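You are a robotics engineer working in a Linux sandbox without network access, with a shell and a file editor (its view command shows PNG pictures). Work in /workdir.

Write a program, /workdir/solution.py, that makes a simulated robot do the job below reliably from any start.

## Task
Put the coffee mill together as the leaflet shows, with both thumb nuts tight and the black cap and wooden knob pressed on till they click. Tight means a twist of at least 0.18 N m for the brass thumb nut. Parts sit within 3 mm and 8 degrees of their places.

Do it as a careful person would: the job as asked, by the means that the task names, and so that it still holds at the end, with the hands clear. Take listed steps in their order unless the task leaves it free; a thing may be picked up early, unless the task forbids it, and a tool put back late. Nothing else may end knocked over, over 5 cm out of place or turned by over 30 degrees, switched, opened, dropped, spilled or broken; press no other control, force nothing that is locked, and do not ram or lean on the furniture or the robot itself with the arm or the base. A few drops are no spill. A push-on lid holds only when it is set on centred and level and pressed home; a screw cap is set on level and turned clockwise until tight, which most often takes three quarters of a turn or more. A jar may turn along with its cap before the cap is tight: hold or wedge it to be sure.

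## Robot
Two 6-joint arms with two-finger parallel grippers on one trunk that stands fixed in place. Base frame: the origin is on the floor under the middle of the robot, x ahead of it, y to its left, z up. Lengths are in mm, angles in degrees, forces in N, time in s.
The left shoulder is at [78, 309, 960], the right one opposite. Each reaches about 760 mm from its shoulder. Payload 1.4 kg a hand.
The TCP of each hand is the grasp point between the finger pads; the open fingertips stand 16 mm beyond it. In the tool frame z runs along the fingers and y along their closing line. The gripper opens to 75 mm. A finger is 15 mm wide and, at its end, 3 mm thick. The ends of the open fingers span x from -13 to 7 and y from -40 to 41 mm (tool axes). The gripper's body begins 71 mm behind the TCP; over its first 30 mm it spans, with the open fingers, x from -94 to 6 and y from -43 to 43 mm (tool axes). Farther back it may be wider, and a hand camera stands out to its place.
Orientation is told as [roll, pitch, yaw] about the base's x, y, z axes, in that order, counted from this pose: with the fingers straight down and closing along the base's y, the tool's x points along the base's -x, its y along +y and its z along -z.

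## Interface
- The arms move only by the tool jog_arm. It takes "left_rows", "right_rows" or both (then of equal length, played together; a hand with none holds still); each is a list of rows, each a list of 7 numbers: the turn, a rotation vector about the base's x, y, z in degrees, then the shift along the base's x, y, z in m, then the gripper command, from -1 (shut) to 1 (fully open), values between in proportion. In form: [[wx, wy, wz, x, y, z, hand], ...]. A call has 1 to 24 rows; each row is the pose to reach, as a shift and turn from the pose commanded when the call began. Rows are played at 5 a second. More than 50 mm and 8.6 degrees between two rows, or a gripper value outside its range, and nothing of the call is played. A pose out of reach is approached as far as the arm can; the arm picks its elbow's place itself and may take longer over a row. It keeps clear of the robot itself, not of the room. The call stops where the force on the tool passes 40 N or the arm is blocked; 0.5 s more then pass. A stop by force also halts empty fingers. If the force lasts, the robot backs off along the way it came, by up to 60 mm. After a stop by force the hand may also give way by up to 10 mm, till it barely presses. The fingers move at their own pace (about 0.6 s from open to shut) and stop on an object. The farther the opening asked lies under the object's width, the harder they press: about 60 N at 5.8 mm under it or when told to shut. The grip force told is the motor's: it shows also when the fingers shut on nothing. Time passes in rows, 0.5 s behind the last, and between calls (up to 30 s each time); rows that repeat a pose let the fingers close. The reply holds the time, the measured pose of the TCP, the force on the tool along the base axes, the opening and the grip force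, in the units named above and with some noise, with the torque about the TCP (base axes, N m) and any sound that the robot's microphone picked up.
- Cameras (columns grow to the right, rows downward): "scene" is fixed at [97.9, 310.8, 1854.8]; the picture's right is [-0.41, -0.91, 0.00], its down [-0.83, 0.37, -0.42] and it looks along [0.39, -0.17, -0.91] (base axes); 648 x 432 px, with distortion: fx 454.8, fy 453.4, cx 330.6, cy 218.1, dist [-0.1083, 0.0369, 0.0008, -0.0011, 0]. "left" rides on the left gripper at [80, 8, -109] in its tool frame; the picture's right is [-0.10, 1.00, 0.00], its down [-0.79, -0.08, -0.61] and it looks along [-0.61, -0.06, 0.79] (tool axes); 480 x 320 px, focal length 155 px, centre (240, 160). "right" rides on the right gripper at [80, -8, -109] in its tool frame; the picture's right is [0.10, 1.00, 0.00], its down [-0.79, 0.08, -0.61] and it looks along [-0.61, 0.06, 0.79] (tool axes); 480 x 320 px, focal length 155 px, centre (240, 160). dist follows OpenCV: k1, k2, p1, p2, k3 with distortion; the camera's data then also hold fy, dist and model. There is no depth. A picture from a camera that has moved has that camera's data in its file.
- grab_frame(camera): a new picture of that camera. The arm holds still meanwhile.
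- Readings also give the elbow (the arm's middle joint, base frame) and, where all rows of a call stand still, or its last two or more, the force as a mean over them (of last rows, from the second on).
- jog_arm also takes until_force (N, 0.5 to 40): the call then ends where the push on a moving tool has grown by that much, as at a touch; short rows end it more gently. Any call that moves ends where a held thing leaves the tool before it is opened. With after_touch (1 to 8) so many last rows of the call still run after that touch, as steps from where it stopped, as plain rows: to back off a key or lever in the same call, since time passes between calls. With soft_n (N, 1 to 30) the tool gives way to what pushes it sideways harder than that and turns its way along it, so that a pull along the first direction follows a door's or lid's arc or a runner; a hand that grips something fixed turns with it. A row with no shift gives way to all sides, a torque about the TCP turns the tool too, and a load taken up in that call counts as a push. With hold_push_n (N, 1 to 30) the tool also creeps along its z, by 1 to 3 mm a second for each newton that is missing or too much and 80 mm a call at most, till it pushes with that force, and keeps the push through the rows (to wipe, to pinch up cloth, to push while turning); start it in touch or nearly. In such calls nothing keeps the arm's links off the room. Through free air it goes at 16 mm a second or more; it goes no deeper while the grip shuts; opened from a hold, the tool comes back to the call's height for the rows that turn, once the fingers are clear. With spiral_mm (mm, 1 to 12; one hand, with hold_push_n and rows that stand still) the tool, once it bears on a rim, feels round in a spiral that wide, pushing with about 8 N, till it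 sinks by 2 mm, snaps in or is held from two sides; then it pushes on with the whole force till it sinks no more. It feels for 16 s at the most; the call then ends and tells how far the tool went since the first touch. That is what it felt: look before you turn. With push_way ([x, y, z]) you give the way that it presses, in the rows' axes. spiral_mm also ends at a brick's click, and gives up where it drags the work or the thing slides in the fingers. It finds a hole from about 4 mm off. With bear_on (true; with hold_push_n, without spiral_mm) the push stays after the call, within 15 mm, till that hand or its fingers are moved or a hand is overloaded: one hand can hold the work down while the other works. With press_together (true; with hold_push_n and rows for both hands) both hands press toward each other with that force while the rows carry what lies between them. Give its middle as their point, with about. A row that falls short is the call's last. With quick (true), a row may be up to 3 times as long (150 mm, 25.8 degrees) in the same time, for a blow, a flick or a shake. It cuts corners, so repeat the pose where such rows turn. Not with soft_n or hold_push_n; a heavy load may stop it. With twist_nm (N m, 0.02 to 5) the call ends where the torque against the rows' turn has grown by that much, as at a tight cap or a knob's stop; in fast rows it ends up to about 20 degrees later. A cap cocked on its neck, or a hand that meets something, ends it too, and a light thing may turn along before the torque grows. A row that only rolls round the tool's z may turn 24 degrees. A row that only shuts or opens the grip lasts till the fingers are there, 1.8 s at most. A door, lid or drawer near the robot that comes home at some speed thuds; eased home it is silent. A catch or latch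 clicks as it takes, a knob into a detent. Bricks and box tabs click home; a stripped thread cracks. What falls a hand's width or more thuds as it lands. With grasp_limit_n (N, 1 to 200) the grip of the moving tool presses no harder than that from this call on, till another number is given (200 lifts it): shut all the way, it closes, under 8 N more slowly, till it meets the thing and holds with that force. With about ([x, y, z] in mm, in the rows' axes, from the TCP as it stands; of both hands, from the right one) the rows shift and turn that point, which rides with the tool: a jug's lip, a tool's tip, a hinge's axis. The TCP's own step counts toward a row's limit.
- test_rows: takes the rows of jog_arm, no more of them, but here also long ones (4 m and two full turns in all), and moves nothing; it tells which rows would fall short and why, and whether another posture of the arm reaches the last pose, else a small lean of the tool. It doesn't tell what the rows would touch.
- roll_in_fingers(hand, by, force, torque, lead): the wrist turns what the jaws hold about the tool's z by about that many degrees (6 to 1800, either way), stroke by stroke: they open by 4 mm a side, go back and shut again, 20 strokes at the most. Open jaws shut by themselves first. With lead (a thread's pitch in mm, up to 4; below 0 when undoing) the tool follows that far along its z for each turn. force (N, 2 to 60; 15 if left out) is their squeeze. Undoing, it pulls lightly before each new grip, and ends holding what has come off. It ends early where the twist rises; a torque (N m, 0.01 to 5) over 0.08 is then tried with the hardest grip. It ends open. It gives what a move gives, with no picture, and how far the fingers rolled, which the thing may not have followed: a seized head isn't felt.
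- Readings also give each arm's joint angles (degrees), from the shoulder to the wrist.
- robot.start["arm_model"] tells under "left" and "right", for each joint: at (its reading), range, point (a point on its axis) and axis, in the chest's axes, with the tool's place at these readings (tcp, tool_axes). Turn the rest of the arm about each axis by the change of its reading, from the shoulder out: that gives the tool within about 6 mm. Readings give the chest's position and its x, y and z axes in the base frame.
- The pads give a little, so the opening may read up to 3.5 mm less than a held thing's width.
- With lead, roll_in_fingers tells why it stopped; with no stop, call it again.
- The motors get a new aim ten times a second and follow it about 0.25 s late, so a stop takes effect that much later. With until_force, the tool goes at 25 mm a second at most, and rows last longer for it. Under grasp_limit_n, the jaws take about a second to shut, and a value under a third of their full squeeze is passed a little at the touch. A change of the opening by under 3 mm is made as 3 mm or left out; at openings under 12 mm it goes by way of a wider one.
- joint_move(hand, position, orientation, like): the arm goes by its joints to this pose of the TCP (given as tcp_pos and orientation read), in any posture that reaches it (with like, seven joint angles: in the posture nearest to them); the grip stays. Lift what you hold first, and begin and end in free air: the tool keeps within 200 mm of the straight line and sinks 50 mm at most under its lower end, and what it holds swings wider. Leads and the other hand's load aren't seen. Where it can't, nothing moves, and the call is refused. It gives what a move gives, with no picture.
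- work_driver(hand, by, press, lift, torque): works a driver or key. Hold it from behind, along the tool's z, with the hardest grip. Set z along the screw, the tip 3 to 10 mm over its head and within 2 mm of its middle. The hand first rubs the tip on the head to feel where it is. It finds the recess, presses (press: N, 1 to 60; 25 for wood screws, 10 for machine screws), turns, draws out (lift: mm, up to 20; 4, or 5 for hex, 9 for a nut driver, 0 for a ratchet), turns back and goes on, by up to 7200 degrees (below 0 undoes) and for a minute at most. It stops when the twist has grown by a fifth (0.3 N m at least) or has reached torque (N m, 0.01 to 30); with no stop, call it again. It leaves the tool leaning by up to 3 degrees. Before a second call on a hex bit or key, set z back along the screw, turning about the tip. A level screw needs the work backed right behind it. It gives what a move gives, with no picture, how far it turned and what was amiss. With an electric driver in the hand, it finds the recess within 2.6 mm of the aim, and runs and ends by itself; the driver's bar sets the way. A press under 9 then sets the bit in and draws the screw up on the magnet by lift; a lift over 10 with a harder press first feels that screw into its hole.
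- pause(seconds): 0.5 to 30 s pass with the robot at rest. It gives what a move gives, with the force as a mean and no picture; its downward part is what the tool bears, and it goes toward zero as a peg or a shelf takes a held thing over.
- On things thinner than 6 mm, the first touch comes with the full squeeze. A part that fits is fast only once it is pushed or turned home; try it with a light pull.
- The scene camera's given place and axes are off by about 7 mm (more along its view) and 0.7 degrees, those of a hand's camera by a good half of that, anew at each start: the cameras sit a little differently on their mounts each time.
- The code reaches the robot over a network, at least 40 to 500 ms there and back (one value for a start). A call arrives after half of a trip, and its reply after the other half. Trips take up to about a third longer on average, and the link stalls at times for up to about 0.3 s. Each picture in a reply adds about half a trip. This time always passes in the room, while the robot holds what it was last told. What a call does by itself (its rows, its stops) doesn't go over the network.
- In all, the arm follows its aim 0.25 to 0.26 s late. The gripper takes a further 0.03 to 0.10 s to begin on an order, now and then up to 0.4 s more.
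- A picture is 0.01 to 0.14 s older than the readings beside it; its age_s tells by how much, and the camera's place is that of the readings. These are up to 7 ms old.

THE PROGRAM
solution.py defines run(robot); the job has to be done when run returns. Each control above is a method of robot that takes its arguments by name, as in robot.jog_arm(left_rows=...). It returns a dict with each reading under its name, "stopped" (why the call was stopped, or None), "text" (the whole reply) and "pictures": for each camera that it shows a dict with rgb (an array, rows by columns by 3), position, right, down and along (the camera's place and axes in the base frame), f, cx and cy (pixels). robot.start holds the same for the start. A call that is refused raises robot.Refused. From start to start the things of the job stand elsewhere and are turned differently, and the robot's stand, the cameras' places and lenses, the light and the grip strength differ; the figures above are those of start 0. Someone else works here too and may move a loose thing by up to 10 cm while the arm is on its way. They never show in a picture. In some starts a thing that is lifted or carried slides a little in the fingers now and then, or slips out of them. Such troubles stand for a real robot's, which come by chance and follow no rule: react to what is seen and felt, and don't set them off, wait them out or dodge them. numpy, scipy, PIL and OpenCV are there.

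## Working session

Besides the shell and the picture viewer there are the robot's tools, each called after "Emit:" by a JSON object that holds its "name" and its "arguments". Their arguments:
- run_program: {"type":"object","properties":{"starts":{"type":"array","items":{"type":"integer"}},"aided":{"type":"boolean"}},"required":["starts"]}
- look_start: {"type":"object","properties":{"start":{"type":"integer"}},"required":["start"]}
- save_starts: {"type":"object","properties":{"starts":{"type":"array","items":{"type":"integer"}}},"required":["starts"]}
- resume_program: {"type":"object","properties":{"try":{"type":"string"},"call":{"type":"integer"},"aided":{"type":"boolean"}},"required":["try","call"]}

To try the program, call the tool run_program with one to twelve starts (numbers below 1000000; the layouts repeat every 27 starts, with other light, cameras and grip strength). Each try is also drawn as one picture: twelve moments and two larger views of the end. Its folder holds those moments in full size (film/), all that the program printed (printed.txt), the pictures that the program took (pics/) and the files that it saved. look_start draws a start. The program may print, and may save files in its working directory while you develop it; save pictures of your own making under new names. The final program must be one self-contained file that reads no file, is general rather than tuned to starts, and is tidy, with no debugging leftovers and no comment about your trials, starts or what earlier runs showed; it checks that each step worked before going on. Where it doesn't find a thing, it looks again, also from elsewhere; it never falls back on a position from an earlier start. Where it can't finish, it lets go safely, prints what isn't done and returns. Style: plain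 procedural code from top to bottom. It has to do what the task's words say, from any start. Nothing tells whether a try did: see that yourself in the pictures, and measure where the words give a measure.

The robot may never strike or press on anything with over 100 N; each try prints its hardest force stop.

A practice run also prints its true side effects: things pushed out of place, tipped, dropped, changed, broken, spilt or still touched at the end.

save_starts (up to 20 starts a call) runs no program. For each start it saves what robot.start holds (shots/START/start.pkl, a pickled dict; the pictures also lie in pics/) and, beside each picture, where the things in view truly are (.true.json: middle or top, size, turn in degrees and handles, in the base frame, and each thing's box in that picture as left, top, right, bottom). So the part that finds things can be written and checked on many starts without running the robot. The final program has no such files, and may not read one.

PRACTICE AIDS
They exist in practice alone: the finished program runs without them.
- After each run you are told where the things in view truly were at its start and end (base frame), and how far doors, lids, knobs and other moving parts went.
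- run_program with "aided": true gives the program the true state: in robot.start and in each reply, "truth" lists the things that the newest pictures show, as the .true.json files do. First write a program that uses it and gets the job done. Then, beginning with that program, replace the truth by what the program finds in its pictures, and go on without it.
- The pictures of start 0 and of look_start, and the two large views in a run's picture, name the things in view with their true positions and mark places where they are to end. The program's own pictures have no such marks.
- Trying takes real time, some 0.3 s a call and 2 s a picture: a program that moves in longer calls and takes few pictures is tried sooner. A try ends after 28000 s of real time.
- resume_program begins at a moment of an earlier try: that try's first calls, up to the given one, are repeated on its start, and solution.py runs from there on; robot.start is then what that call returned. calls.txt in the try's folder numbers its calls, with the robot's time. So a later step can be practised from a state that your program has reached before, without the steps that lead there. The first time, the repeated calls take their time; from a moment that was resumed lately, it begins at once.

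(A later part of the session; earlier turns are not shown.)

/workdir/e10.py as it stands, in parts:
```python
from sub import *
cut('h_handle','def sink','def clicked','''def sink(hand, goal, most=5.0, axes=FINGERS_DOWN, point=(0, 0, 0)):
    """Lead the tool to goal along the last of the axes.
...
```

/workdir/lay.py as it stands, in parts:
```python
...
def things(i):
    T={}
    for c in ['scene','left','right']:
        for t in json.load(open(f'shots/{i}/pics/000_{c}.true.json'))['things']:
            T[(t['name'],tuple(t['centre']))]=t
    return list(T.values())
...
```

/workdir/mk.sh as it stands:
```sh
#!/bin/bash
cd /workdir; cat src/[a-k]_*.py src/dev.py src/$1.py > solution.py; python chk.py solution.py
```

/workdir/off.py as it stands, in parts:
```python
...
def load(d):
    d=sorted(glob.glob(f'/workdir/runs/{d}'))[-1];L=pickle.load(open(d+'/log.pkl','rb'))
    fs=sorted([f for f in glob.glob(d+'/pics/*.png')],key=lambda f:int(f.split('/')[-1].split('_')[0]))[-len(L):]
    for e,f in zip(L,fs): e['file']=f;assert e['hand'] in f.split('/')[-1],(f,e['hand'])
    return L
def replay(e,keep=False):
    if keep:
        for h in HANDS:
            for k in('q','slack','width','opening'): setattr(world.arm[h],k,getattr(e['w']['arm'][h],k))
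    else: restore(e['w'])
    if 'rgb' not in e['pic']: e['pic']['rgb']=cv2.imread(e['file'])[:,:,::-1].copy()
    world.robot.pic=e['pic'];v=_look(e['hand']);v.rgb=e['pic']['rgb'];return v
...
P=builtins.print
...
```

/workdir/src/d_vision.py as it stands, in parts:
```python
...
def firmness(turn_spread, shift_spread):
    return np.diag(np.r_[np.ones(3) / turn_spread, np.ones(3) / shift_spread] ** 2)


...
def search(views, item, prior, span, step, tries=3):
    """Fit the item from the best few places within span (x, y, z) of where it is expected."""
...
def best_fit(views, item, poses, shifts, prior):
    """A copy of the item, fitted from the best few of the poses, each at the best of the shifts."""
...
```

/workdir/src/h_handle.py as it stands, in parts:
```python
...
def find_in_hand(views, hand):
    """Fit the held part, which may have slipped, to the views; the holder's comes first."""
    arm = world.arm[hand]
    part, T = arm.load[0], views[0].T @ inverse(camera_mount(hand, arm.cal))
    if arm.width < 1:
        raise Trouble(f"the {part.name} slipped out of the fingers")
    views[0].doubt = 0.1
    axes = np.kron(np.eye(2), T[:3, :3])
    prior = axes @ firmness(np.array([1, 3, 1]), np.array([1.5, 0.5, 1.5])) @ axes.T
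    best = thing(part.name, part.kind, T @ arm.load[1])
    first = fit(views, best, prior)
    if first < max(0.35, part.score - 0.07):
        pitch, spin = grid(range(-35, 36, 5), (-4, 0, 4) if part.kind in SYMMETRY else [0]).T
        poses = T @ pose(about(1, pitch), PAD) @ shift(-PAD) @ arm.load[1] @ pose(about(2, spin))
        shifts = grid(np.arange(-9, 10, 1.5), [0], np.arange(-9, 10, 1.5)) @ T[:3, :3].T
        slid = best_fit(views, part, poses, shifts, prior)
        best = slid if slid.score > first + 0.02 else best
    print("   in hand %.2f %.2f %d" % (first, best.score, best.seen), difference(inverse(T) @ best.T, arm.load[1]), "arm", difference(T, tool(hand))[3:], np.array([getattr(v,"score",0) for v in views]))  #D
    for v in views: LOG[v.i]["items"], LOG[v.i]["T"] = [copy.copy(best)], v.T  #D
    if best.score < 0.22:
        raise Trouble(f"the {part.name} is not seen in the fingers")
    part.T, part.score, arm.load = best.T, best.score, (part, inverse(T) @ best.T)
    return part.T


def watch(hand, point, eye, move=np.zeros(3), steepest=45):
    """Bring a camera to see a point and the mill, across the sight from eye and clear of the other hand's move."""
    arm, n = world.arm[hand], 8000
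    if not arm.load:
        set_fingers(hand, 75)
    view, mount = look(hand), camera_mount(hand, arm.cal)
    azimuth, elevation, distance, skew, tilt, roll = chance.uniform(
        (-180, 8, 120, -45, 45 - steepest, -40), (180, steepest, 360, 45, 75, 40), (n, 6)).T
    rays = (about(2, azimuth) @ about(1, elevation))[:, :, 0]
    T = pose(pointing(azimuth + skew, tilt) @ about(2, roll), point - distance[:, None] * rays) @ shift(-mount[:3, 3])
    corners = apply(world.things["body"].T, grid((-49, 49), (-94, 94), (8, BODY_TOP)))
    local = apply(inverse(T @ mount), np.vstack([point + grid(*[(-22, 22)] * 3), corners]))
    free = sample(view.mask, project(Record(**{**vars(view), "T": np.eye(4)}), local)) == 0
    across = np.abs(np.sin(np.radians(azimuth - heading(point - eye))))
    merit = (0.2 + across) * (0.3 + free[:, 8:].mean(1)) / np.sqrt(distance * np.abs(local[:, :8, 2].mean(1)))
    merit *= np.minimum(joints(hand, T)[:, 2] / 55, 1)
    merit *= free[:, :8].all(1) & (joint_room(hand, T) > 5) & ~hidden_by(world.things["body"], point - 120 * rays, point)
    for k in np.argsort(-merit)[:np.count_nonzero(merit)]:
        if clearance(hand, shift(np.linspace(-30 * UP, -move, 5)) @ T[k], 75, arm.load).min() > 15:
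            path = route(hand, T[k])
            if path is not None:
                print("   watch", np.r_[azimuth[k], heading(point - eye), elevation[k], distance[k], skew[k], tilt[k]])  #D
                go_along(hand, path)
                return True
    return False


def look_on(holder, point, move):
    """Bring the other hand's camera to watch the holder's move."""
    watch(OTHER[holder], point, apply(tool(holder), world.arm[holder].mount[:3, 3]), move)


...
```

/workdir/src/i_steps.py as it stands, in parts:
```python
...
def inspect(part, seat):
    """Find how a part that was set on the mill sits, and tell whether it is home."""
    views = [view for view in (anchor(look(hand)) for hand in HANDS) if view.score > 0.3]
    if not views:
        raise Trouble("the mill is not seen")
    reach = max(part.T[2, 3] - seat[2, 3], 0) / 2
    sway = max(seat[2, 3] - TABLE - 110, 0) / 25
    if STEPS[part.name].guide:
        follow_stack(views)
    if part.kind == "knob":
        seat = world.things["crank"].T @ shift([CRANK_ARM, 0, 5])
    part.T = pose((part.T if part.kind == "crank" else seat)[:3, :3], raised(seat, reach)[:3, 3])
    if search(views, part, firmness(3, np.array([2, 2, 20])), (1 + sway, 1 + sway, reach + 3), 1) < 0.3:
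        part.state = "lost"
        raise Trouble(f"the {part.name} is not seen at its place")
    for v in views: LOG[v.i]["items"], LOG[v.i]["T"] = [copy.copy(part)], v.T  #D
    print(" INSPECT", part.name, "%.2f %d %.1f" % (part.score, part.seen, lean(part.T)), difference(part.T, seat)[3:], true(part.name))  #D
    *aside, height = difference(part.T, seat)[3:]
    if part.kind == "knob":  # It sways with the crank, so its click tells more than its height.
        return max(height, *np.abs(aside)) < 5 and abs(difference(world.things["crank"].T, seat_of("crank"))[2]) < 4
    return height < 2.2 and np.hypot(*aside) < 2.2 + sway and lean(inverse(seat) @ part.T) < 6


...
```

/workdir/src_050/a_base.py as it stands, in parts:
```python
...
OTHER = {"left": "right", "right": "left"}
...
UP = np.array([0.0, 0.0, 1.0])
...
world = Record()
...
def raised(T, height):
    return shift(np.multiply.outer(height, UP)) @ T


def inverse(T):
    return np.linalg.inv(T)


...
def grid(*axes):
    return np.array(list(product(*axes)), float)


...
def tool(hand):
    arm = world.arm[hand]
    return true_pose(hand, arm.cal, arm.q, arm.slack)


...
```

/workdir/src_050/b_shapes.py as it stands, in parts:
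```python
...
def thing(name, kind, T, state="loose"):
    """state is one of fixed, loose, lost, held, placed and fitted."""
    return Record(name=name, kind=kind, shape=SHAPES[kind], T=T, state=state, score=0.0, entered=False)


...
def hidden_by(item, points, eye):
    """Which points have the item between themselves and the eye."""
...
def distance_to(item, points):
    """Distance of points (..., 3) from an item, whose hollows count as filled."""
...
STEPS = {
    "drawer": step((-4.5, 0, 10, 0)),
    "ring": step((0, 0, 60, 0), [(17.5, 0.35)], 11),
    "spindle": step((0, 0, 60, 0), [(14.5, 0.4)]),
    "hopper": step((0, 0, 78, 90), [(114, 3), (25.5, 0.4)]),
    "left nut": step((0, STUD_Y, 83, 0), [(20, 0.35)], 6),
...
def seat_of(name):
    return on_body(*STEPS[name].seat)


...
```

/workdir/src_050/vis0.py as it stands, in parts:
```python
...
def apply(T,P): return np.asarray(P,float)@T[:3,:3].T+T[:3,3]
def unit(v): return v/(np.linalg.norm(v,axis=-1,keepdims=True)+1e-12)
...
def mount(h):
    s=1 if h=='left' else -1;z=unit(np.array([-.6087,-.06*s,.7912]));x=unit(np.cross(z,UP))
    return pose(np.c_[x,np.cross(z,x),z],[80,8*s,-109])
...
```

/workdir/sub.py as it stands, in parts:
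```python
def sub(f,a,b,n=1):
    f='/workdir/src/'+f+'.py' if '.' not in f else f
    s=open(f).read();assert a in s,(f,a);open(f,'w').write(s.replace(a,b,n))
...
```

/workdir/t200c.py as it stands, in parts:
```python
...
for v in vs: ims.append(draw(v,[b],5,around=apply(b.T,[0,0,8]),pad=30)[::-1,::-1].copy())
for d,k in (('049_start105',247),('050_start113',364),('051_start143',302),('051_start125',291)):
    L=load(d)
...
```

```bash
cd /workdir; rm -rf src_052; cp -r src src_052; cat > gp.py <<'E'
from off import *
import collections
D=collections.defaultdict(list);W=collections.defaultdict(list)
for d in sorted(glob.glob('runs/04[5-9]*')+glob.glob('runs/05[01]*')):
    if not os.path.exists(d+'/log.pkl'): continue
    L=pickle.load(open(d+'/log.pkl','rb'));R=collections.defaultdict(list)
    for k,e in enumerate(L):
        a=e['w']['arm'][e['hand']]
        if a.load and 'measure' in e['by'] and a.width>1:
            p=thing('',a.load[0].kind,a.load[1])
            R[p.kind].append(distance_to(p,grid(range(-4,7,2),(-a.width/2,a.width/2),range(-4,15,2))).min())
    for k in R: D[k].append((round(float(np.median(R[k])),1),round(float(max(R[k])),1),d[5:]))
for k in D: P(k,sorted(D[k])[-3:],max(x[1] for x in D[k]))
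E
python gp.py
```

```text
drawer [(0.1, 0.2, '049_start109'), (0.1, 0.2, '050_start119'), (0.1, 0.2, '051_start132')] 0.2
ring [(-0.5, -0.4, '050_start113'), (-0.5, -0.4, '051_start124'), (-0.3, -0.3, '048_start49')] -0.3
spindle [(-0.3, -0.3, '050_start112'), (-0.3, -0.2, '051_start126'), (-0.2, -0.2, '051_start132')] -0.1
hopper [(-5.0, -4.8, '050_start113'), (-5.0, -4.8, '050_start123'), (-4.9, -4.7, '048_start59')] -4.7
nut [(-0.5, -0.3, '051_start126'), (-0.4, -0.3, '049_start104'), (-0.4, -0.3, '051_start143')] -0.3
bush [(-0.4, -0.3, '048_start49'), (-0.4, 0.0, '050_start115'), (-0.3, -0.3, '049_start106')] 0.3
lid [(-0.5, -0.4, '050_start115'), (-0.4, -0.4, '049_start101'), (-0.4, -0.4, '050_start112')] -0.4
dial [(-0.6, -0.4, '049_start101'), (-0.5, -0.5, '048_start49'), (-0.5, -0.5, '049_start109')] -0.3
crank [(-2.0, -1.9, '050_start118'), (-2.0, -1.8, '048_start55'), (-2.0, -1.8, '050_start112')] -1.8
cap [(-0.4, -0.4, '050_start115'), (-0.4, -0.4, '051_start132'), (-0.3, -0.3, '051_start148')] -0.0
knob [(-0.5, -0.4, '050_start120'), (-0.5, -0.4, '051_start132'), (-0.5, -0.4, '051_start148')] -0.4
```

```bash
cd /workdir; cat > e1.py <<'E'
from sub import *
sub('h_handle','''        slid = best_fit(views, part, poses, shifts, prior)
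''','''        pads = apply(T, grid(range(-4, 7, 2), (-arm.width / 2, arm.width / 2), range(-4, 15, 2)))
        gaps = distance_to(thing(part.name, part.kind, T @ arm.load[1]), pads - shifts[:, None]).min(1)
        slid = best_fit(views, part, poses, shifts[gaps < max(gaps.min(), 0) + 0.3], prior)
''')
sub('h_handle','''    local = apply(inverse(T @ mount), np.vstack([point + grid(*[(-22, 22)] * 3), corners]))
''','''    track = point + np.outer((-0.65, 0, 0.65), move)
    local = apply(inverse(T @ mount), np.vstack([point + grid(*[(-22, 22)] * 3), corners, track]))
''')
sub('h_handle','''free[:, 8:].mean(1)) / np.sqrt(distance * np.abs(local[:, :8, 2].mean(1)))
''','''free[:, 8:16].mean(1)) / np.sqrt(distance * np.abs(local[:, :8, 2].mean(1)))
    for spot, shown in zip(track, free[:, 16:].T):  # The leaflet's print behind a part looks like edges of it.
        beyond = spot + 900 * unit(spot - point + distance[:, None] * rays)
        merit *= np.where(shown & ~hidden_by(world.things["leaflet"], beyond, spot), 1, 0.75)
''')
sub('i_steps','''    if search(views, part, firmness(3, np.array([2, 2, 20])), (1 + sway, 1 + sway, reach + 3), 1) < 0.3:
''','''    search(views, part, firmness(3, np.array([2, 2, 20])), (1 + sway, 1 + sway, reach + 3), 1)
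    if part.score < (0.3 if part.T[2, 3] > seat[2, 3] - 2 else 0.45):
''')
E
python e1.py; cat > tw.py <<'E'
from off import *
import off
src=open('src_052/h_handle.py').read();src=src[src.index('def watch'):src.index('def look_on')].replace('def watch','def watch0');exec(src,vars(off))
off.set_fingers=lambda *a:None;off.go_along=lambda *a:None;off.look=off._look
for d in ('050_start119','051_start125'):
    L=load(d)
    for e in L:
        if e['by'][-2:]==['look_on','watch']:
            replay(e);h=OTHER[e['hand']];p=world.arm[h].load[0]
            if p.name=='drawer': continue
            r=STEPS[p.name].release;top=STEPS[p.name].mouths[0][0]+22
            a=(e['hand'],raised(seat_of(p.name),(r+top)/2)[:3,3],apply(tool(h),world.arm[h].mount[:3,3]),(r-top)*UP)
            out=[];off.print=lambda *x:out.append(x[1].round().astype(int))
            off.chance=np.random.default_rng(1);off.watch0(*a);off.chance=np.random.default_rng(1);off.watch(*a);P(p.name,h,*out)
E
python tw.py
```

```text
ring left [ 45 -23  34 245 -17  30] [ 45 -23  34 245 -17  30]
spindle left [ 73 -23  17 192  18  43] [ 73 -23  17 192  18  43]
hopper left [ 16 -73  39 257 -40  10] [ 16 -73  39 257 -40  10]
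left nut left [ 52 -41  23 276 -32  24] [ 52 -41  23 276 -32  24]
right nut right [-33  50  27 276  40  23] [-33  50  27 276  40  23]
bush left [ 44 -34  25 259 -38  11] [ 44 -34  25 259 -38  11]
lid right [-32  43  24 219  36  26] [-32  43  24 219  36  26]
dial left [ 85 -23  16 270  42   9] [ 44 -23  25 259 -38  11]
crank left [ 85  -5  16 270  42   9] [ 52  -5  23 276 -32  24]
cap left [ 85 -22  16 270  42   9] [ 52 -22  23 276 -32  24]
knob right [-31  31  22 156  19  38] [-31  31  22 156  19  38]
ring left [ 45 -25  34 245 -17  30] [ 45 -25  34 245 -17  30]
spindle left [ 45 -25  34 245 -17  30] [ 45 -25  34 245 -17  30]
hopper left [ 36 -64  28 297 -39   8] [ 52 -64  23 276 -32  24]
left nut left [ 19 -57  28 272 -32  22] [ 19 -57  28 272 -32  22]
right nut right [-48  41  27 279  27  28] [-48  41  27 279  27  28]
bush left [ 85 -27  16 270  42   9] [ 52 -27  23 276 -32  24]
lid left [ 85 -26  16 270  42   9] [ 52 -26  23 276 -32  24]
dial left [ 85 -27  16 270  42   9] [ 52 -27  23 276 -32  24]
crank left [ 18 -66  15 224 -35  14] [ 18 -66  15 224 -35  14]
cap left [ 33 -28  19 288 -36  16] [ 33 -28  19 288 -36  16]
knob right [-27  41  20 174  19  39] [-27  41  20 174  19  39]
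```

```bash
cd /workdir; ./mk.sh ex3
```

```text
undefined set() unused set() lines 2349
```

Emit:
{"name": "run_program", "arguments": {"starts": [200,212,213,214,215,216,217,218,219,220,221,222], "aided": true}}

```text
start 200: the program ran to its end; ended at 2885 s after 1794 calls; force stops 0; side effects: none; picture: runs/053_start200/film.png
truly, at the start (base frame, mm): grounds drawer middle [511.0, -353.0, 761.0], turned -105.0 degrees; ring burr middle [467.0, 448.0, 749.0], turned -16.0 degrees; burr spindle middle [465.0, 520.0, 806.0], turned 29.0 degrees; bean hopper middle [464.0, -80.0, 763.0], turned 179.0 degrees; brass bush middle [456.0, 363.0, 749.0], turned 61.0 degrees; hopper lid middle [410.0, 226.0, 752.0], turned -59.0 degrees; grind dial middle [395.0, 506.0, 749.0], turned 174.0 degrees; mill crank middle [600.0, -204.0, 755.0], turned -1.0 degrees; brass thumb nut middle [437.0, -215.0, 749.0], turned -178.0 degrees; brass thumb nut middle [378.0, 105.0, 749.0], turned 66.0 degrees; black spindle cap middle [385.0, 423.0, 750.0], turned -132.0 degrees; wooden crank knob middle [504.0, -227.0, 754.0], turned -78.0 degrees; leaflet middle [617.0, 429.0, 888.0], turned -94.0 degrees
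truly, at the end (base frame, mm): grounds drawer middle [527.0, 91.0, 771.0], turned -92.0 degrees; bean hopper middle [542.0, 90.0, 841.0], turned 89.0 degrees; hopper lid middle [542.0, 90.0, 870.0], turned -72.0 degrees; grind dial middle [542.0, 90.0, 891.0], turned 95.0 degrees; mill crank middle [541.0, 43.0, 913.0], turned -90.0 degrees; brass thumb nut middle [541.0, 16.0, 832.0], turned -144.0 degrees; brass thumb nut middle [545.0, 164.0, 832.0], turned 48.0 degrees; black spindle cap middle [542.0, 90.0, 930.0], turned -179.0 degrees; wooden crank knob middle [541.0, -7.0, 923.0], turned -152.0 degrees; leaflet middle [617.0, 429.0, 888.0], turned -94.0 degrees

start 212: the program ran to its end; ended at 3149 s after 2061 calls; force stops 0; side effects: none; picture: runs/053_start212/film.png
truly, at the start (base frame, mm): grounds drawer middle [510.0, -428.0, 761.0], turned 179.0 degrees; ring burr middle [658.0, 73.0, 749.0], turned -173.0 degrees; burr spindle middle [533.0, 401.0, 806.0], turned 113.0 degrees; bean hopper middle [448.0, -132.0, 763.0], turned -41.0 degrees; brass bush middle [490.0, 32.0, 749.0], turned -147.0 degrees; hopper lid middle [498.0, 191.0, 752.0], turned 5.0 degrees; grind dial middle [403.0, 353.0, 749.0], turned 140.0 degrees; mill crank middle [613.0, -270.0, 755.0], turned 129.0 degrees; brass thumb nut middle [472.0, -303.0, 749.0], turned 1.0 degrees; brass thumb nut middle [424.0, -250.0, 749.0], turned -88.0 degrees; black spindle cap middle [396.0, 43.0, 750.0], turned -73.0 degrees; wooden crank knob middle [389.0, -485.0, 754.0], turned -117.0 degrees
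truly, at the end (base frame, mm): grounds drawer middle [556.0, -7.0, 771.0], turned -90.0 degrees; bean hopper middle [572.0, -6.0, 841.0], turned -91.0 degrees; hopper lid middle [572.0, -6.0, 870.0], turned -15.0 degrees; grind dial middle [573.0, -6.0, 891.0], turned 148.0 degrees; mill crank middle [572.0, -54.0, 913.0], turned -91.0 degrees; brass thumb nut middle [571.0, -81.0, 832.0], turned 46.0 degrees; brass thumb nut middle [574.0, 67.0, 832.0], turned -86.0 degrees; black spindle cap middle [572.0, -7.0, 930.0], turned -82.0 degrees; wooden crank knob middle [571.0, -103.0, 924.0], turned -165.0 degrees; leaflet middle [652.0, 348.0, 888.0], turned -94.0 degrees

start 213: the program ran to its end; ended at 2933 s after 1843 calls; force stops 0; side effects: none; picture: runs/053_start213/film.png
truly, at the start (base frame, mm): grounds drawer middle [614.0, -154.0, 761.0], turned 110.0 degrees; ring burr middle [365.0, 194.0, 749.0], turned -48.0 degrees; burr spindle middle [616.0, 226.0, 806.0], turned 122.0 degrees; bean hopper middle [476.0, -53.0, 763.0], turned -167.0 degrees; brass bush middle [497.0, 370.0, 749.0], turned 20.0 degrees; hopper lid middle [386.0, 686.0, 752.0], turned 60.0 degrees; grind dial middle [342.0, 389.0, 749.0], turned -8.0 degrees; mill crank middle [659.0, -33.0, 755.0], turned -100.0 degrees; brass thumb nut middle [596.0, -250.0, 749.0], turned -88.0 degrees; brass thumb nut middle [398.0, -218.0, 749.0], turned -16.0 degrees; black spindle cap middle [410.0, 411.0, 750.0], turned 52.0 degrees; wooden crank knob middle [414.0, 61.0, 754.0], turned 49.0 degrees
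truly, at the end (base frame, mm): grounds drawer middle [520.0, 210.0, 771.0], turned -84.0 degrees; bean hopper middle [535.0, 213.0, 841.0], turned 96.0 degrees; hopper lid middle [535.0, 214.0, 870.0], turned 0.0 degrees; grind dial middle [535.0, 212.0, 891.0], turned -22.0 degrees; mill crank middle [540.0, 165.0, 913.0], turned -84.0 degrees; brass thumb nut middle [544.0, 139.0, 832.0], turned -64.0 degrees; brass thumb nut middle [527.0, 286.0, 832.0], turned 5.0 degrees; black spindle cap middle [535.0, 212.0, 930.0], turned 20.0 degrees; wooden crank knob middle [545.0, 116.0, 923.0], turned 166.0 degrees; leaflet middle [588.0, 567.0, 888.0], turned -84.0 degrees

start 214: the program ran to its end; ended at 2349 s after 1595 calls; force stops 0; side effects: none; picture: runs/053_start214/film.png
truly, at the start (base frame, mm): grounds drawer middle [592.0, -240.0, 761.0], turned -175.0 degrees; ring burr middle [297.0, 332.0, 749.0], turned 78.0 degrees; burr spindle middle [406.0, 490.0, 806.0], turned 71.0 degrees; bean hopper middle [531.0, -77.0, 763.0], turned 106.0 degrees; brass bush middle [383.0, 306.0, 749.0], turned 101.0 degrees; hopper lid middle [340.0, 175.0, 752.0], turned 97.0 degrees; grind dial middle [248.0, 533.0, 749.0], turned 15.0 degrees; mill crank middle [349.0, -35.0, 755.0], turned -129.0 degrees; brass thumb nut middle [344.0, -153.0, 749.0], turned -77.0 degrees; brass thumb nut middle [449.0, -285.0, 749.0], turned 143.0 degrees; black spindle cap middle [381.0, 397.0, 750.0], turned 43.0 degrees; wooden crank knob middle [403.0, -118.0, 754.0], turned 174.0 degrees
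truly, at the end (base frame, mm): grounds drawer middle [484.0, 168.0, 771.0], turned -85.0 degrees; bean hopper middle [499.0, 170.0, 841.0], turned 94.0 degrees; hopper lid middle [499.0, 170.0, 870.0], turned 116.0 degrees; grind dial middle [499.0, 170.0, 891.0], turned -23.0 degrees; mill crank middle [502.0, 123.0, 913.0], turned -85.0 degrees; brass thumb nut middle [494.0, 243.0, 832.0], turned -79.0 degrees; brass thumb nut middle [505.0, 96.0, 832.0], turned 178.0 degrees; black spindle cap middle [498.0, 169.0, 930.0], turned 12.0 degrees; wooden crank knob middle [507.0, 73.0, 923.0], turned -145.0 degrees; leaflet middle [536.0, 535.0, 888.0], turned -86.0 degrees

start 215: the program ran to its end; ended at 2678 s after 1909 calls; force stops 0; side effects: none; picture: runs/053_start215/film.png
truly, at the start (base frame, mm): grounds drawer middle [476.0, -481.0, 761.0], turned 136.0 degrees; ring burr middle [418.0, 418.0, 749.0], turned -89.0 degrees; burr spindle middle [378.0, 324.0, 806.0], turned -2.0 degrees; bean hopper middle [549.0, -336.0, 763.0], turned -22.0 degrees; brass bush middle [420.0, 153.0, 749.0], turned -90.0 degrees; hopper lid middle [391.0, -25.0, 752.0], turned 91.0 degrees; grind dial middle [345.0, 68.0, 749.0], turned 116.0 degrees; mill crank middle [363.0, -349.0, 755.0], turned -179.0 degrees; brass thumb nut middle [329.0, -416.0, 749.0], turned 143.0 degrees; brass thumb nut middle [585.0, -453.0, 749.0], turned -106.0 degrees; black spindle cap middle [368.0, 266.0, 750.0], turned 116.0 degrees; wooden crank knob middle [526.0, -225.0, 754.0], turned -79.0 degrees; leaflet middle [585.0, 337.0, 888.0], turned -99.0 degrees
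truly, at the end (base frame, mm): grounds drawer middle [500.0, -19.0, 771.0], turned -90.0 degrees; bean hopper middle [516.0, -20.0, 841.0], turned 89.0 degrees; hopper lid middle [516.0, -18.0, 870.0], turned 90.0 degrees; grind dial middle [516.0, -19.0, 891.0], turned 89.0 degrees; mill crank middle [514.0, -67.0, 913.0], turned -92.0 degrees; brass thumb nut middle [518.0, 55.0, 832.0], turned -168.0 degrees; brass thumb nut middle [515.0, -93.0, 832.0], turned -46.0 degrees; black spindle cap middle [516.0, -20.0, 930.0], turned 62.0 degrees; wooden crank knob middle [512.0, -116.0, 923.0], turned 140.0 degrees; leaflet middle [585.0, 337.0, 888.0], turned -99.0 degrees

start 216: the program ran to its end; ended at 2763 s after 1573 calls; force stops 0; side effects: none; picture: runs/053_start216/film.png
truly, at the start (base frame, mm): grounds drawer middle [523.0, -332.0, 761.0], turned -16.0 degrees; ring burr middle [524.0, 346.0, 749.0], turned 86.0 degrees; burr spindle middle [683.0, 69.0, 806.0], turned -53.0 degrees; bean hopper middle [420.0, -49.0, 763.0], turned -48.0 degrees; brass bush middle [432.0, 346.0, 749.0], turned 161.0 degrees; hopper lid middle [545.0, 497.0, 752.0], turned 77.0 degrees; grind dial middle [452.0, 112.0, 749.0], turned 45.0 degrees; mill crank middle [567.0, -209.0, 755.0], turned -157.0 degrees; brass thumb nut middle [659.0, -200.0, 749.0], turned 104.0 degrees; brass thumb nut middle [539.0, -133.0, 749.0], turned 80.0 degrees; black spindle cap middle [477.0, 217.0, 750.0], turned -174.0 degrees; wooden crank knob middle [426.0, -207.0, 754.0], turned 67.0 degrees; leaflet middle [679.0, 456.0, 888.0], turned -93.0 degrees
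truly, at the end (base frame, mm): grounds drawer middle [565.0, 102.0, 771.0], turned -92.0 degrees; bean hopper middle [581.0, 103.0, 841.0], turned -92.0 degrees; hopper lid middle [581.0, 102.0, 870.0], turned 30.0 degrees; grind dial middle [580.0, 102.0, 891.0], turned 85.0 degrees; mill crank middle [579.0, 55.0, 913.0], turned -92.0 degrees; brass thumb nut middle [579.0, 28.0, 832.0], turned 94.0 degrees; brass thumb nut middle [584.0, 176.0, 832.0], turned 82.0 degrees; black spindle cap middle [580.0, 102.0, 930.0], turned 179.0 degrees; wooden crank knob middle [577.0, 5.0, 924.0], turned -141.0 degrees; leaflet middle [679.0, 456.0, 888.0], turned -93.0 degrees

start 217: the program ran to its end; ended at 3748 s after 2210 calls; force stops 0; side effects: none; picture: runs/053_start217/film.png
truly, at the start (base frame, mm): grounds drawer middle [552.0, -314.0, 761.0], turned -30.0 degrees; ring burr middle [588.0, 70.0, 749.0], turned -45.0 degrees; burr spindle middle [501.0, 229.0, 806.0], turned 134.0 degrees; bean hopper middle [437.0, -231.0, 763.0], turned -94.0 degrees; brass bush middle [498.0, 415.0, 749.0], turned -103.0 degrees; hopper lid middle [386.0, 195.0, 752.0], turned -54.0 degrees; grind dial middle [320.0, 39.0, 749.0], turned 33.0 degrees; mill crank middle [334.0, -196.0, 755.0], turned 42.0 degrees; brass thumb nut middle [279.0, -286.0, 749.0], turned 92.0 degrees; brass thumb nut middle [294.0, -79.0, 749.0], turned 150.0 degrees; black spindle cap middle [447.0, 338.0, 750.0], turned 144.0 degrees; wooden crank knob middle [451.0, -389.0, 754.0], turned 12.0 degrees; leaflet middle [610.0, 339.0, 888.0], turned -94.0 degrees
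truly, at the end (base frame, mm): grounds drawer middle [480.0, 1.0, 771.0], turned -93.0 degrees; bean hopper middle [496.0, 1.0, 841.0], turned -94.0 degrees; hopper lid middle [495.0, 1.0, 870.0], turned -76.0 degrees; grind dial middle [496.0, 1.0, 891.0], turned 27.0 degrees; mill crank middle [493.0, -47.0, 913.0], turned -94.0 degrees; brass thumb nut middle [492.0, -73.0, 832.0], turned 68.0 degrees; brass thumb nut middle [501.0, 74.0, 832.0], turned 139.0 degrees; black spindle cap middle [496.0, 0.0, 930.0], turned 105.0 degrees; wooden crank knob middle [489.0, -96.0, 923.0], turned -82.0 degrees; leaflet middle [610.0, 339.0, 888.0], turned -94.0 degrees; red tape gun middle [287.0, 784.0, 769.0], turned 6.0 degrees

start 218: the program ran to its end; ended at 3495 s after 2057 calls; force stops 1, the hardest at 40 N; side effects: none; picture: runs/053_start218/film.png
truly, at the start (base frame, mm): grounds drawer middle [501.0, -382.0, 761.0], turned -102.0 degrees; ring burr middle [586.0, 5.0, 749.0], turned 74.0 degrees; burr spindle middle [351.0, 116.0, 806.0], turned 74.0 degrees; bean hopper middle [460.0, -222.0, 763.0], turned 48.0 degrees; brass bush middle [479.0, 320.0, 749.0], turned -90.0 degrees; hopper lid middle [355.0, 246.0, 752.0], turned -95.0 degrees; grind dial middle [338.0, 384.0, 749.0], turned -24.0 degrees; mill crank middle [304.0, -148.0, 755.0], turned -104.0 degrees; brass thumb nut middle [584.0, -240.0, 749.0], turned -168.0 degrees; brass thumb nut middle [340.0, -430.0, 749.0], turned -22.0 degrees; black spindle cap middle [427.0, 456.0, 750.0], turned 25.0 degrees; wooden crank knob middle [607.0, -101.0, 754.0], turned -84.0 degrees; leaflet middle [591.0, 380.0, 888.0], turned -92.0 degrees
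truly, at the end (base frame, mm): grounds drawer middle [486.0, 15.0, 771.0], turned -91.0 degrees; bean hopper middle [501.0, 15.0, 841.0], turned 89.0 degrees; hopper lid middle [501.0, 15.0, 870.0], turned -122.0 degrees; grind dial middle [502.0, 14.0, 891.0], turned -86.0 degrees; mill crank middle [501.0, -33.0, 913.0], turned -91.0 degrees; brass thumb nut middle [504.0, 89.0, 832.0], turned -104.0 degrees; brass thumb nut middle [501.0, -59.0, 832.0], turned 42.0 degrees; black spindle cap middle [502.0, 14.0, 931.0], turned -29.0 degrees; wooden crank knob middle [500.0, -83.0, 924.0], turned -117.0 degrees; leaflet middle [591.0, 380.0, 888.0], turned -92.0 degrees

start 219: the program ran to its end; ended at 3216 s after 1959 calls; force stops 0; side effects: none; picture: runs/053_start219/film.png
truly, at the start (base frame, mm): grounds drawer middle [519.0, 76.0, 761.0], turned -167.0 degrees; ring burr middle [273.0, 335.0, 749.0], turned 158.0 degrees; burr spindle middle [325.0, 457.0, 806.0], turned 97.0 degrees; bean hopper middle [451.0, -137.0, 763.0], turned 176.0 degrees; brass bush middle [221.0, 467.0, 749.0], turned -66.0 degrees; hopper lid middle [282.0, 58.0, 752.0], turned 137.0 degrees; grind dial middle [325.0, 558.0, 749.0], turned -1.0 degrees; mill crank middle [297.0, 201.0, 755.0], turned 62.0 degrees; brass thumb nut middle [379.0, -249.0, 749.0], turned -5.0 degrees; brass thumb nut middle [300.0, -297.0, 749.0], turned -156.0 degrees; black spindle cap middle [362.0, 337.0, 750.0], turned -158.0 degrees; wooden crank knob middle [442.0, -222.0, 754.0], turned -9.0 degrees; leaflet middle [478.0, 509.0, 888.0], turned -90.0 degrees
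truly, at the end (base frame, mm): grounds drawer middle [408.0, 148.0, 771.0], turned -90.0 degrees; bean hopper middle [424.0, 149.0, 841.0], turned 90.0 degrees; hopper lid middle [424.0, 148.0, 870.0], turned 163.0 degrees; grind dial middle [424.0, 148.0, 891.0], turned -78.0 degrees; mill crank middle [425.0, 100.0, 914.0], turned -89.0 degrees; brass thumb nut middle [424.0, 223.0, 832.0], turned 16.0 degrees; brass thumb nut middle [425.0, 75.0, 832.0], turned -126.0 degrees; black spindle cap middle [424.0, 147.0, 931.0], turned -177.0 degrees; leaflet middle [478.0, 509.0, 888.0], turned -90.0 degrees

start 220: the program ran to its end; ended at 2804 s after 1769 calls; force stops 0; side effects: none; picture: runs/053_start220/film.png
truly, at the start (base frame, mm): grounds drawer middle [564.0, -211.0, 761.0], turned 31.0 degrees; ring burr middle [333.0, 119.0, 749.0], turned -169.0 degrees; burr spindle middle [408.0, 636.0, 806.0], turned 98.0 degrees; bean hopper middle [424.0, 153.0, 763.0], turned 91.0 degrees; brass bush middle [535.0, 439.0, 749.0], turned -170.0 degrees; hopper lid middle [450.0, 339.0, 752.0], turned 96.0 degrees; grind dial middle [461.0, 434.0, 749.0], turned 108.0 degrees; mill crank middle [564.0, -60.0, 755.0], turned 23.0 degrees; brass thumb nut middle [409.0, -26.0, 749.0], turned 147.0 degrees; brass thumb nut middle [357.0, -301.0, 749.0], turned -70.0 degrees; black spindle cap middle [390.0, 480.0, 750.0], turned 150.0 degrees; wooden crank knob middle [399.0, -202.0, 754.0], turned -75.0 degrees
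truly, at the end (base frame, mm): grounds drawer middle [521.0, 129.0, 771.0], turned -91.0 degrees; bean hopper middle [536.0, 130.0, 841.0], turned 89.0 degrees; hopper lid middle [536.0, 130.0, 870.0], turned 68.0 degrees; grind dial middle [536.0, 130.0, 891.0], turned 29.0 degrees; mill crank middle [535.0, 82.0, 913.0], turned -92.0 degrees; brass thumb nut middle [539.0, 203.0, 832.0], turned 127.0 degrees; brass thumb nut middle [535.0, 55.0, 832.0], turned -41.0 degrees; black spindle cap middle [536.0, 129.0, 930.0], turned 101.0 degrees; wooden crank knob middle [533.0, 33.0, 923.0], turned -141.0 degrees; leaflet middle [629.0, 470.0, 888.0], turned -90.0 degrees

start 221: the program ran to its end; ended at 1315 s after 625 calls; force stops 0; side effects: mill spindle on the floor; picture: runs/053_start221/film.png
truly, at the start (base frame, mm): grounds drawer middle [374.0, -367.0, 761.0], turned -11.0 degrees; ring burr middle [449.0, 333.0, 749.0], turned -132.0 degrees; burr spindle middle [345.0, -13.0, 806.0], turned 133.0 degrees; bean hopper middle [500.0, -252.0, 763.0], turned -86.0 degrees; brass bush middle [603.0, 22.0, 749.0], turned 170.0 degrees; hopper lid middle [354.0, 142.0, 752.0], turned -82.0 degrees; grind dial middle [455.0, 219.0, 749.0], turned 84.0 degrees; mill crank middle [595.0, -155.0, 755.0], turned -93.0 degrees; brass thumb nut middle [415.0, -168.0, 749.0], turned 96.0 degrees; brass thumb nut middle [338.0, -96.0, 749.0], turned 124.0 degrees; black spindle cap middle [371.0, 445.0, 750.0], turned 97.0 degrees; wooden crank knob middle [297.0, -216.0, 754.0], turned 86.0 degrees
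truly, at the end (base frame, mm): grounds drawer middle [493.0, 11.0, 771.0], turned -92.0 degrees; ring burr middle [510.0, 11.0, 809.0], turned -163.0 degrees; burr spindle middle [-146.0, 247.0, 10.0], turned 137.0 degrees; bean hopper middle [431.0, -484.0, 763.0], turned 177.0 degrees; brass bush middle [321.0, -156.0, 749.0], turned 76.0 degrees; hopper lid middle [354.0, 142.0, 752.0], turned -82.0 degrees; grind dial middle [455.0, 219.0, 749.0], turned 84.0 degrees; mill crank middle [305.0, -343.0, 755.0], turned -92.0 degrees; brass thumb nut middle [415.0, -168.0, 749.0], turned 96.0 degrees; brass thumb nut middle [338.0, -96.0, 749.0], turned 124.0 degrees; wooden crank knob middle [297.0, -216.0, 754.0], turned 86.0 degrees; leaflet middle [598.0, 359.0, 888.0], turned -96.0 degrees

start 222: the program ran to its end; ended at 2539 s after 1555 calls; force stops 0; side effects: none; picture: runs/053_start222/film.png
truly, at the start (base frame, mm): grounds drawer middle [620.0, -215.0, 761.0], turned 9.0 degrees; ring burr middle [434.0, -50.0, 749.0], turned 147.0 degrees; burr spindle middle [652.0, 47.0, 806.0], turned 87.0 degrees; bean hopper middle [556.0, -430.0, 763.0], turned -86.0 degrees; brass bush middle [525.0, 296.0, 749.0], turned 21.0 degrees; hopper lid middle [406.0, 384.0, 752.0], turned -116.0 degrees; grind dial middle [515.0, 468.0, 749.0], turned 172.0 degrees; mill crank middle [493.0, -218.0, 755.0], turned 135.0 degrees; brass thumb nut middle [376.0, -194.0, 749.0], turned -29.0 degrees; brass thumb nut middle [462.0, -438.0, 749.0], turned -151.0 degrees; black spindle cap middle [466.0, 169.0, 750.0], turned 163.0 degrees; wooden crank knob middle [366.0, -337.0, 754.0], turned -110.0 degrees; leaflet middle [631.0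, 383.0, 888.0], turned -91.0 degrees
truly, at the end (base frame, mm): grounds drawer middle [526.0, 27.0, 771.0], turned -94.0 degrees; bean hopper middle [541.0, 26.0, 841.0], turned -94.0 degrees; hopper lid middle [541.0, 26.0, 870.0], turned -171.0 degrees; grind dial middle [541.0, 25.0, 891.0], turned 152.0 degrees; mill crank middle [538.0, -22.0, 913.0], turned -94.0 degrees; brass thumb nut middle [546.0, 100.0, 832.0], turned -36.0 degrees; brass thumb nut middle [537.0, -47.0, 832.0], turned -86.0 degrees; black spindle cap middle [541.0, 25.0, 931.0], turned 147.0 degrees; wooden crank knob middle [535.0, -71.0, 923.0], turned -154.0 degrees; leaflet middle [631.0, 383.0, 888.0], turned -91.0 degrees
```

```bash
cd /workdir; cat s.sh; ./s.sh 053 | cut -c1-200; cat g.sh; grep -n -B14 -A3 'Trouble' runs/053_start221/out.txt | head -60 | cut -c1-190
```

```text
#!/bin/bash
for d in /workdir/runs/$1*; do echo "== $(basename $d): $(grep MARK $d/out.txt | tail -1) $(grep ^END $d/out.txt)"; grep "^Trouble: \|Error\|KEY.*heard" $d/out.txt | sed 's/  */ /g' | cut -c1-${2:-120} | uniq -c | sed 's/  */ /'; done
== 053_start200: MARK knob 1793 END 3182 121
 1 Trouble: the drawer is no longer where it was
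 1  KEY 1692 heard snap
 1 Trouble: the knob does not go down
 1  KEY 1774 heard snap
== 053_start212: MARK knob 2060 END 3571 203
 1 Trouble: the fingers missed the bush
 1  KEY 1961 heard snap
 1  KEY 2041 heard snap
== 053_start213: MARK knob 1841 END 3545 108
 1  KEY 1727 heard snap
 1  KEY 1823 heard snap
== 053_start214: MARK knob 1594 END 2856 99
 1 Trouble: the hopper is no longer where it was
 1  KEY 1516 heard snap
 1  KEY 1581 heard snap
== 053_start215: MARK knob 1908 END 2908 113
 1 Trouble: the fingers missed the crank
 1  KEY 1772 heard snap
 1  KEY 1895 heard snap
== 053_start216: MARK knob 1571 END 3083 99
 1  KEY 1445 heard snap
 1  KEY 1559 heard snap
== 053_start217: MARK knob 2209 END 4048 213
 2 Trouble: the spindle does not get down to the table
 1 Trouble: the right arm was stopped: stopped in row 7 (right hand): the held thing left the tool; the commanded pose is n
 1  KEY 2086 heard snap
 1  KEY 2190 heard snap
== 053_start218: MARK knob 2056 END 3902 199
 1 Trouble: the lid is no longer where it was
 1  KEY 1973 heard snap
 1  KEY 2046 heard snap
== 053_start219: MARK knob 1956 END 4102 147
 1  KEY 1597 heard snap
 1 Trouble: the knob sticks
 1 Trouble: the left arm was stopped: out of reach
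 1  KEY 1943 heard snap
== 053_start220: MARK knob 1767 END 3422 140
 1 Trouble: the left arm was stopped: stopped in row 8 (left hand): the held thing left the tool; the commanded pose is now
 1  KEY 1660 heard snap
 1  KEY 1748 heard snap
== 053_start221: MARK ring 562 END 1390 228
 1 Trouble: the ring is no longer where it was
 1  KEY 584 heard thud, thud
 1  KEY 585 heard thud
 1 Trouble: the left arm was stopped: stopped in row 8 (left hand): the held thing left the tool; the commanded pose is now
 9 Trouble: the spindle or its place cannot be reached
== 053_start222: MARK knob 1554 END 2812 99
 1 Trouble: the right arm was stopped: stopped in row 5 (right hand): the held thing left the tool; the commanded pose is n
 1  KEY 1455 heard snap
 1  KEY 1542 heard snap
#!/bin/bash
grep -v "${3:-recheck\|settled}" /workdir/runs/$1/out.txt | sed 's/  */ /g;s/ arm \[.*//;s/\[ /[/g;s/\.0,/,/g' | cut -c1-${W:-140} | sed -n "$2"; echo
124-   sink 427 2 [ 0.89 -1.71  8.52] [-0.42  0.23  0.6 ]
125-   sink 428 3 [ 4.09  2.25 -3.73] [-0.28 -1.81 -0.74]
126-   in hand 0.55 0.55 219 [-0.31  0.22  0.19 -0.23  0.18  0.75] arm [-0.49 -0.23  0.12] [0.65 0.54]
127-  drawer 430 [  0.12  -1.54  -0.64 -71.09   1.97  12.8 ]
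128-   in hand 0.51 0.51 232 [-0.11  0.11  0.    0.06  0.   -0.03] arm [ 0.08 -0.55  0.48] [0.64 0.53]
129-   in hand 0.49 0.49 230 [ 0.02  0.07 -0.22  0.32  0.11 -0.36] arm [ 0.11 -0.22  0.67] [0.63 0.55]
130-  drawer 436 [ -0.13  -0.09  -0.14 -47.48   2.35   9.91]
131-   path right 0.8859491318018219 [ 51.74  59.33  67.24  38.7  -37.62  -6.7 ]
132-   watch [-80.56  -2.19  12.65 337.13  40.47  61.05]
133- push 1.05 0 [([493.0, 11.0, 771.0], -92.0, 0, 10.0)]
134-MARK drawer 453
135- plan ring left True 0.56 0.96 0.59 w 49 lean 0>0 [  6.  33. 114.  12.  -3.  -7.]
136-   recheck 0.64 116 [-0.   -0.1   0.67 -0.16]
137-   recheck 0.05 140 [-0.08 -9.92  8.45  0.1 ]
138:Trouble: the ring is no longer where it was
139- TROUBLE at 462 ['install', 'set_on', 'fetch', 'pick', 'recheck'] [[([473.0, 410.0, 749.0], -128.0, 0, 0.0)]]
140- FOUND ring [468.51 415.9  740.02] [445.78 338.02 739.92] 0 0.95
141-   watch [-56.23   3.41  22.26 166.71  10.23  60.16]
--
173-   in hand 0.63 0.63 118 [-0.05 -0.04  0.01  0.02  0.03 -0.03] arm [ 0.61  1.12 -0.24] [0.52 0.48]
174-  seated 557 [-0.02 -0.07  0.    0.24  0.49 11.04] [([510.0, 12.0, 820.0], -163.0, 0, 72.0)]
175- INSPECT ring 0.75 172 0.3 [ 0.02  0.37 -0.5 ] [([510.0, 11.0, 809.0], -163.0, 0, 60.0)]
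176-MARK ring 562
177- plan spindle left True 0.93 0.99 0.98 w 11 lean 0>0 [ 14.  19. 124.  17.   1.   3.]
178-   recheck 0.61 97 [ 0.02  3.05 -0.01 -0.15]
179-   recheck 0.60 117 [-0.11  0.57 -0.07  0.1 ]
180-   recheck 0.64 114 [0.15 0.09 0.02 0.42]
181-   settled [-0.39  0.14 -0.01 -0.24 -0.08  0.83]
182-   width 11.1 50.0
183-   in hand 0.68 0.68 53 [ 0.07 -0.48 -0.01 -0.7   0.22 -0.28] arm [ 0.09 -0.22 -0.16] [0]
184-   KEY 584 heard thud, thud
185-   KEY 584 stopped in row 8 (left hand) the held thing left the tool; the commanded pose is now the measured one
186-   KEY 585 heard thud
187:Trouble: the left arm was stopped: stopped in row 8 (left hand): the held thing left the tool; the commanded pose is now the measured one
188- TROUBLE at 586 ['install', 'set_on', 'travel', 'go_along', 'follow', 'play', 'play'] [[([398.0, 381.0, 845.0], 167.0, 0, 39.0)]]
189- FOUND spindle [549.8  541.35 756.69] [369.73 350.32 874.9 ] 96 0.71
190-   watch [-41.75  15.16  57.93 259.19 -41.69  25.28]
191-   watch [ -0.64 -41.32  24.   177.69 -42.2   55.06]
192-   watch [-41.66  -0.07  35.97 194.41 -44.08  31.8 ]
193-   watch [ 28.43 -41.76  12.04 293.83 -41.81  54.6 ]
194-  examine spindle 4 [0.17 0.26] propped 0.28 94 [-2.09 -2.31] [171, 173, 175, 177] [([-146.0, 247.0, 10.0], 137.0, 96, -755.0)]
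195:Trouble: the spindle or its place cannot be reached
196- TROUBLE at 625 ['install', 'set_on', 'fetch', 'plan'] [[([-146.0, 247.0, 10.0], 137.0, 96, -755.0)]]
197:Trouble: the spindle or its place cannot be reached
198- TROUBLE at 625 ['install', 'set_on', 'fetch', 'plan'] [[([-146.0, 247.0, 10.0], 137.0, 96, -755.0)]]
199:Trouble: the spindle or its place cannot be reached
200- TROUBLE at 625 ['install', 'set_on', 'fetch', 'plan'] [[([-146.0, 247.0, 10.0], 137.0, 96, -755.0)]]
201:Trouble: the spindle or its place cannot be reached
202- TROUBLE at 625 ['install', 'set_on', 'fetch', 'plan'] [[([-146.0, 247.0, 10.0], 137.0, 96, -755.0)]]
203:Trouble: the spindle or its place cannot be reached
204- TROUBLE at 625 ['install', 'set_on', 'fetch', 'plan'] [[([-146.0, 247.0, 10.0], 137.0, 96, -755.0)]]
205:Trouble: the spindle or its place cannot be reached
206- TROUBLE at 625 ['install', 'set_on', 'fetch', 'plan'] [[([-146.0, 247.0, 10.0], 137.0, 96, -755.0)]]
207:Trouble: the spindle or its place cannot be reached
208- TROUBLE at 625 ['install', 'set_on', 'fetch', 'plan'] [[([-146.0, 247.0, 10.0], 137.0, 96, -755.0)]]
209:Trouble: the spindle or its place cannot be reached
210- TROUBLE at 625 ['install', 'set_on', 'fetch', 'plan'] [[([-146.0, 247.0, 10.0], 137.0, 96, -755.0)]]
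211:Trouble: the spindle or its place cannot be reached
212- TROUBLE at 625 ['install', 'set_on', 'fetch', 'plan'] [[([-146.0, 247.0, 10.0], 137.0, 96, -755.0)]]
213-y", line 2278, in assemble
```

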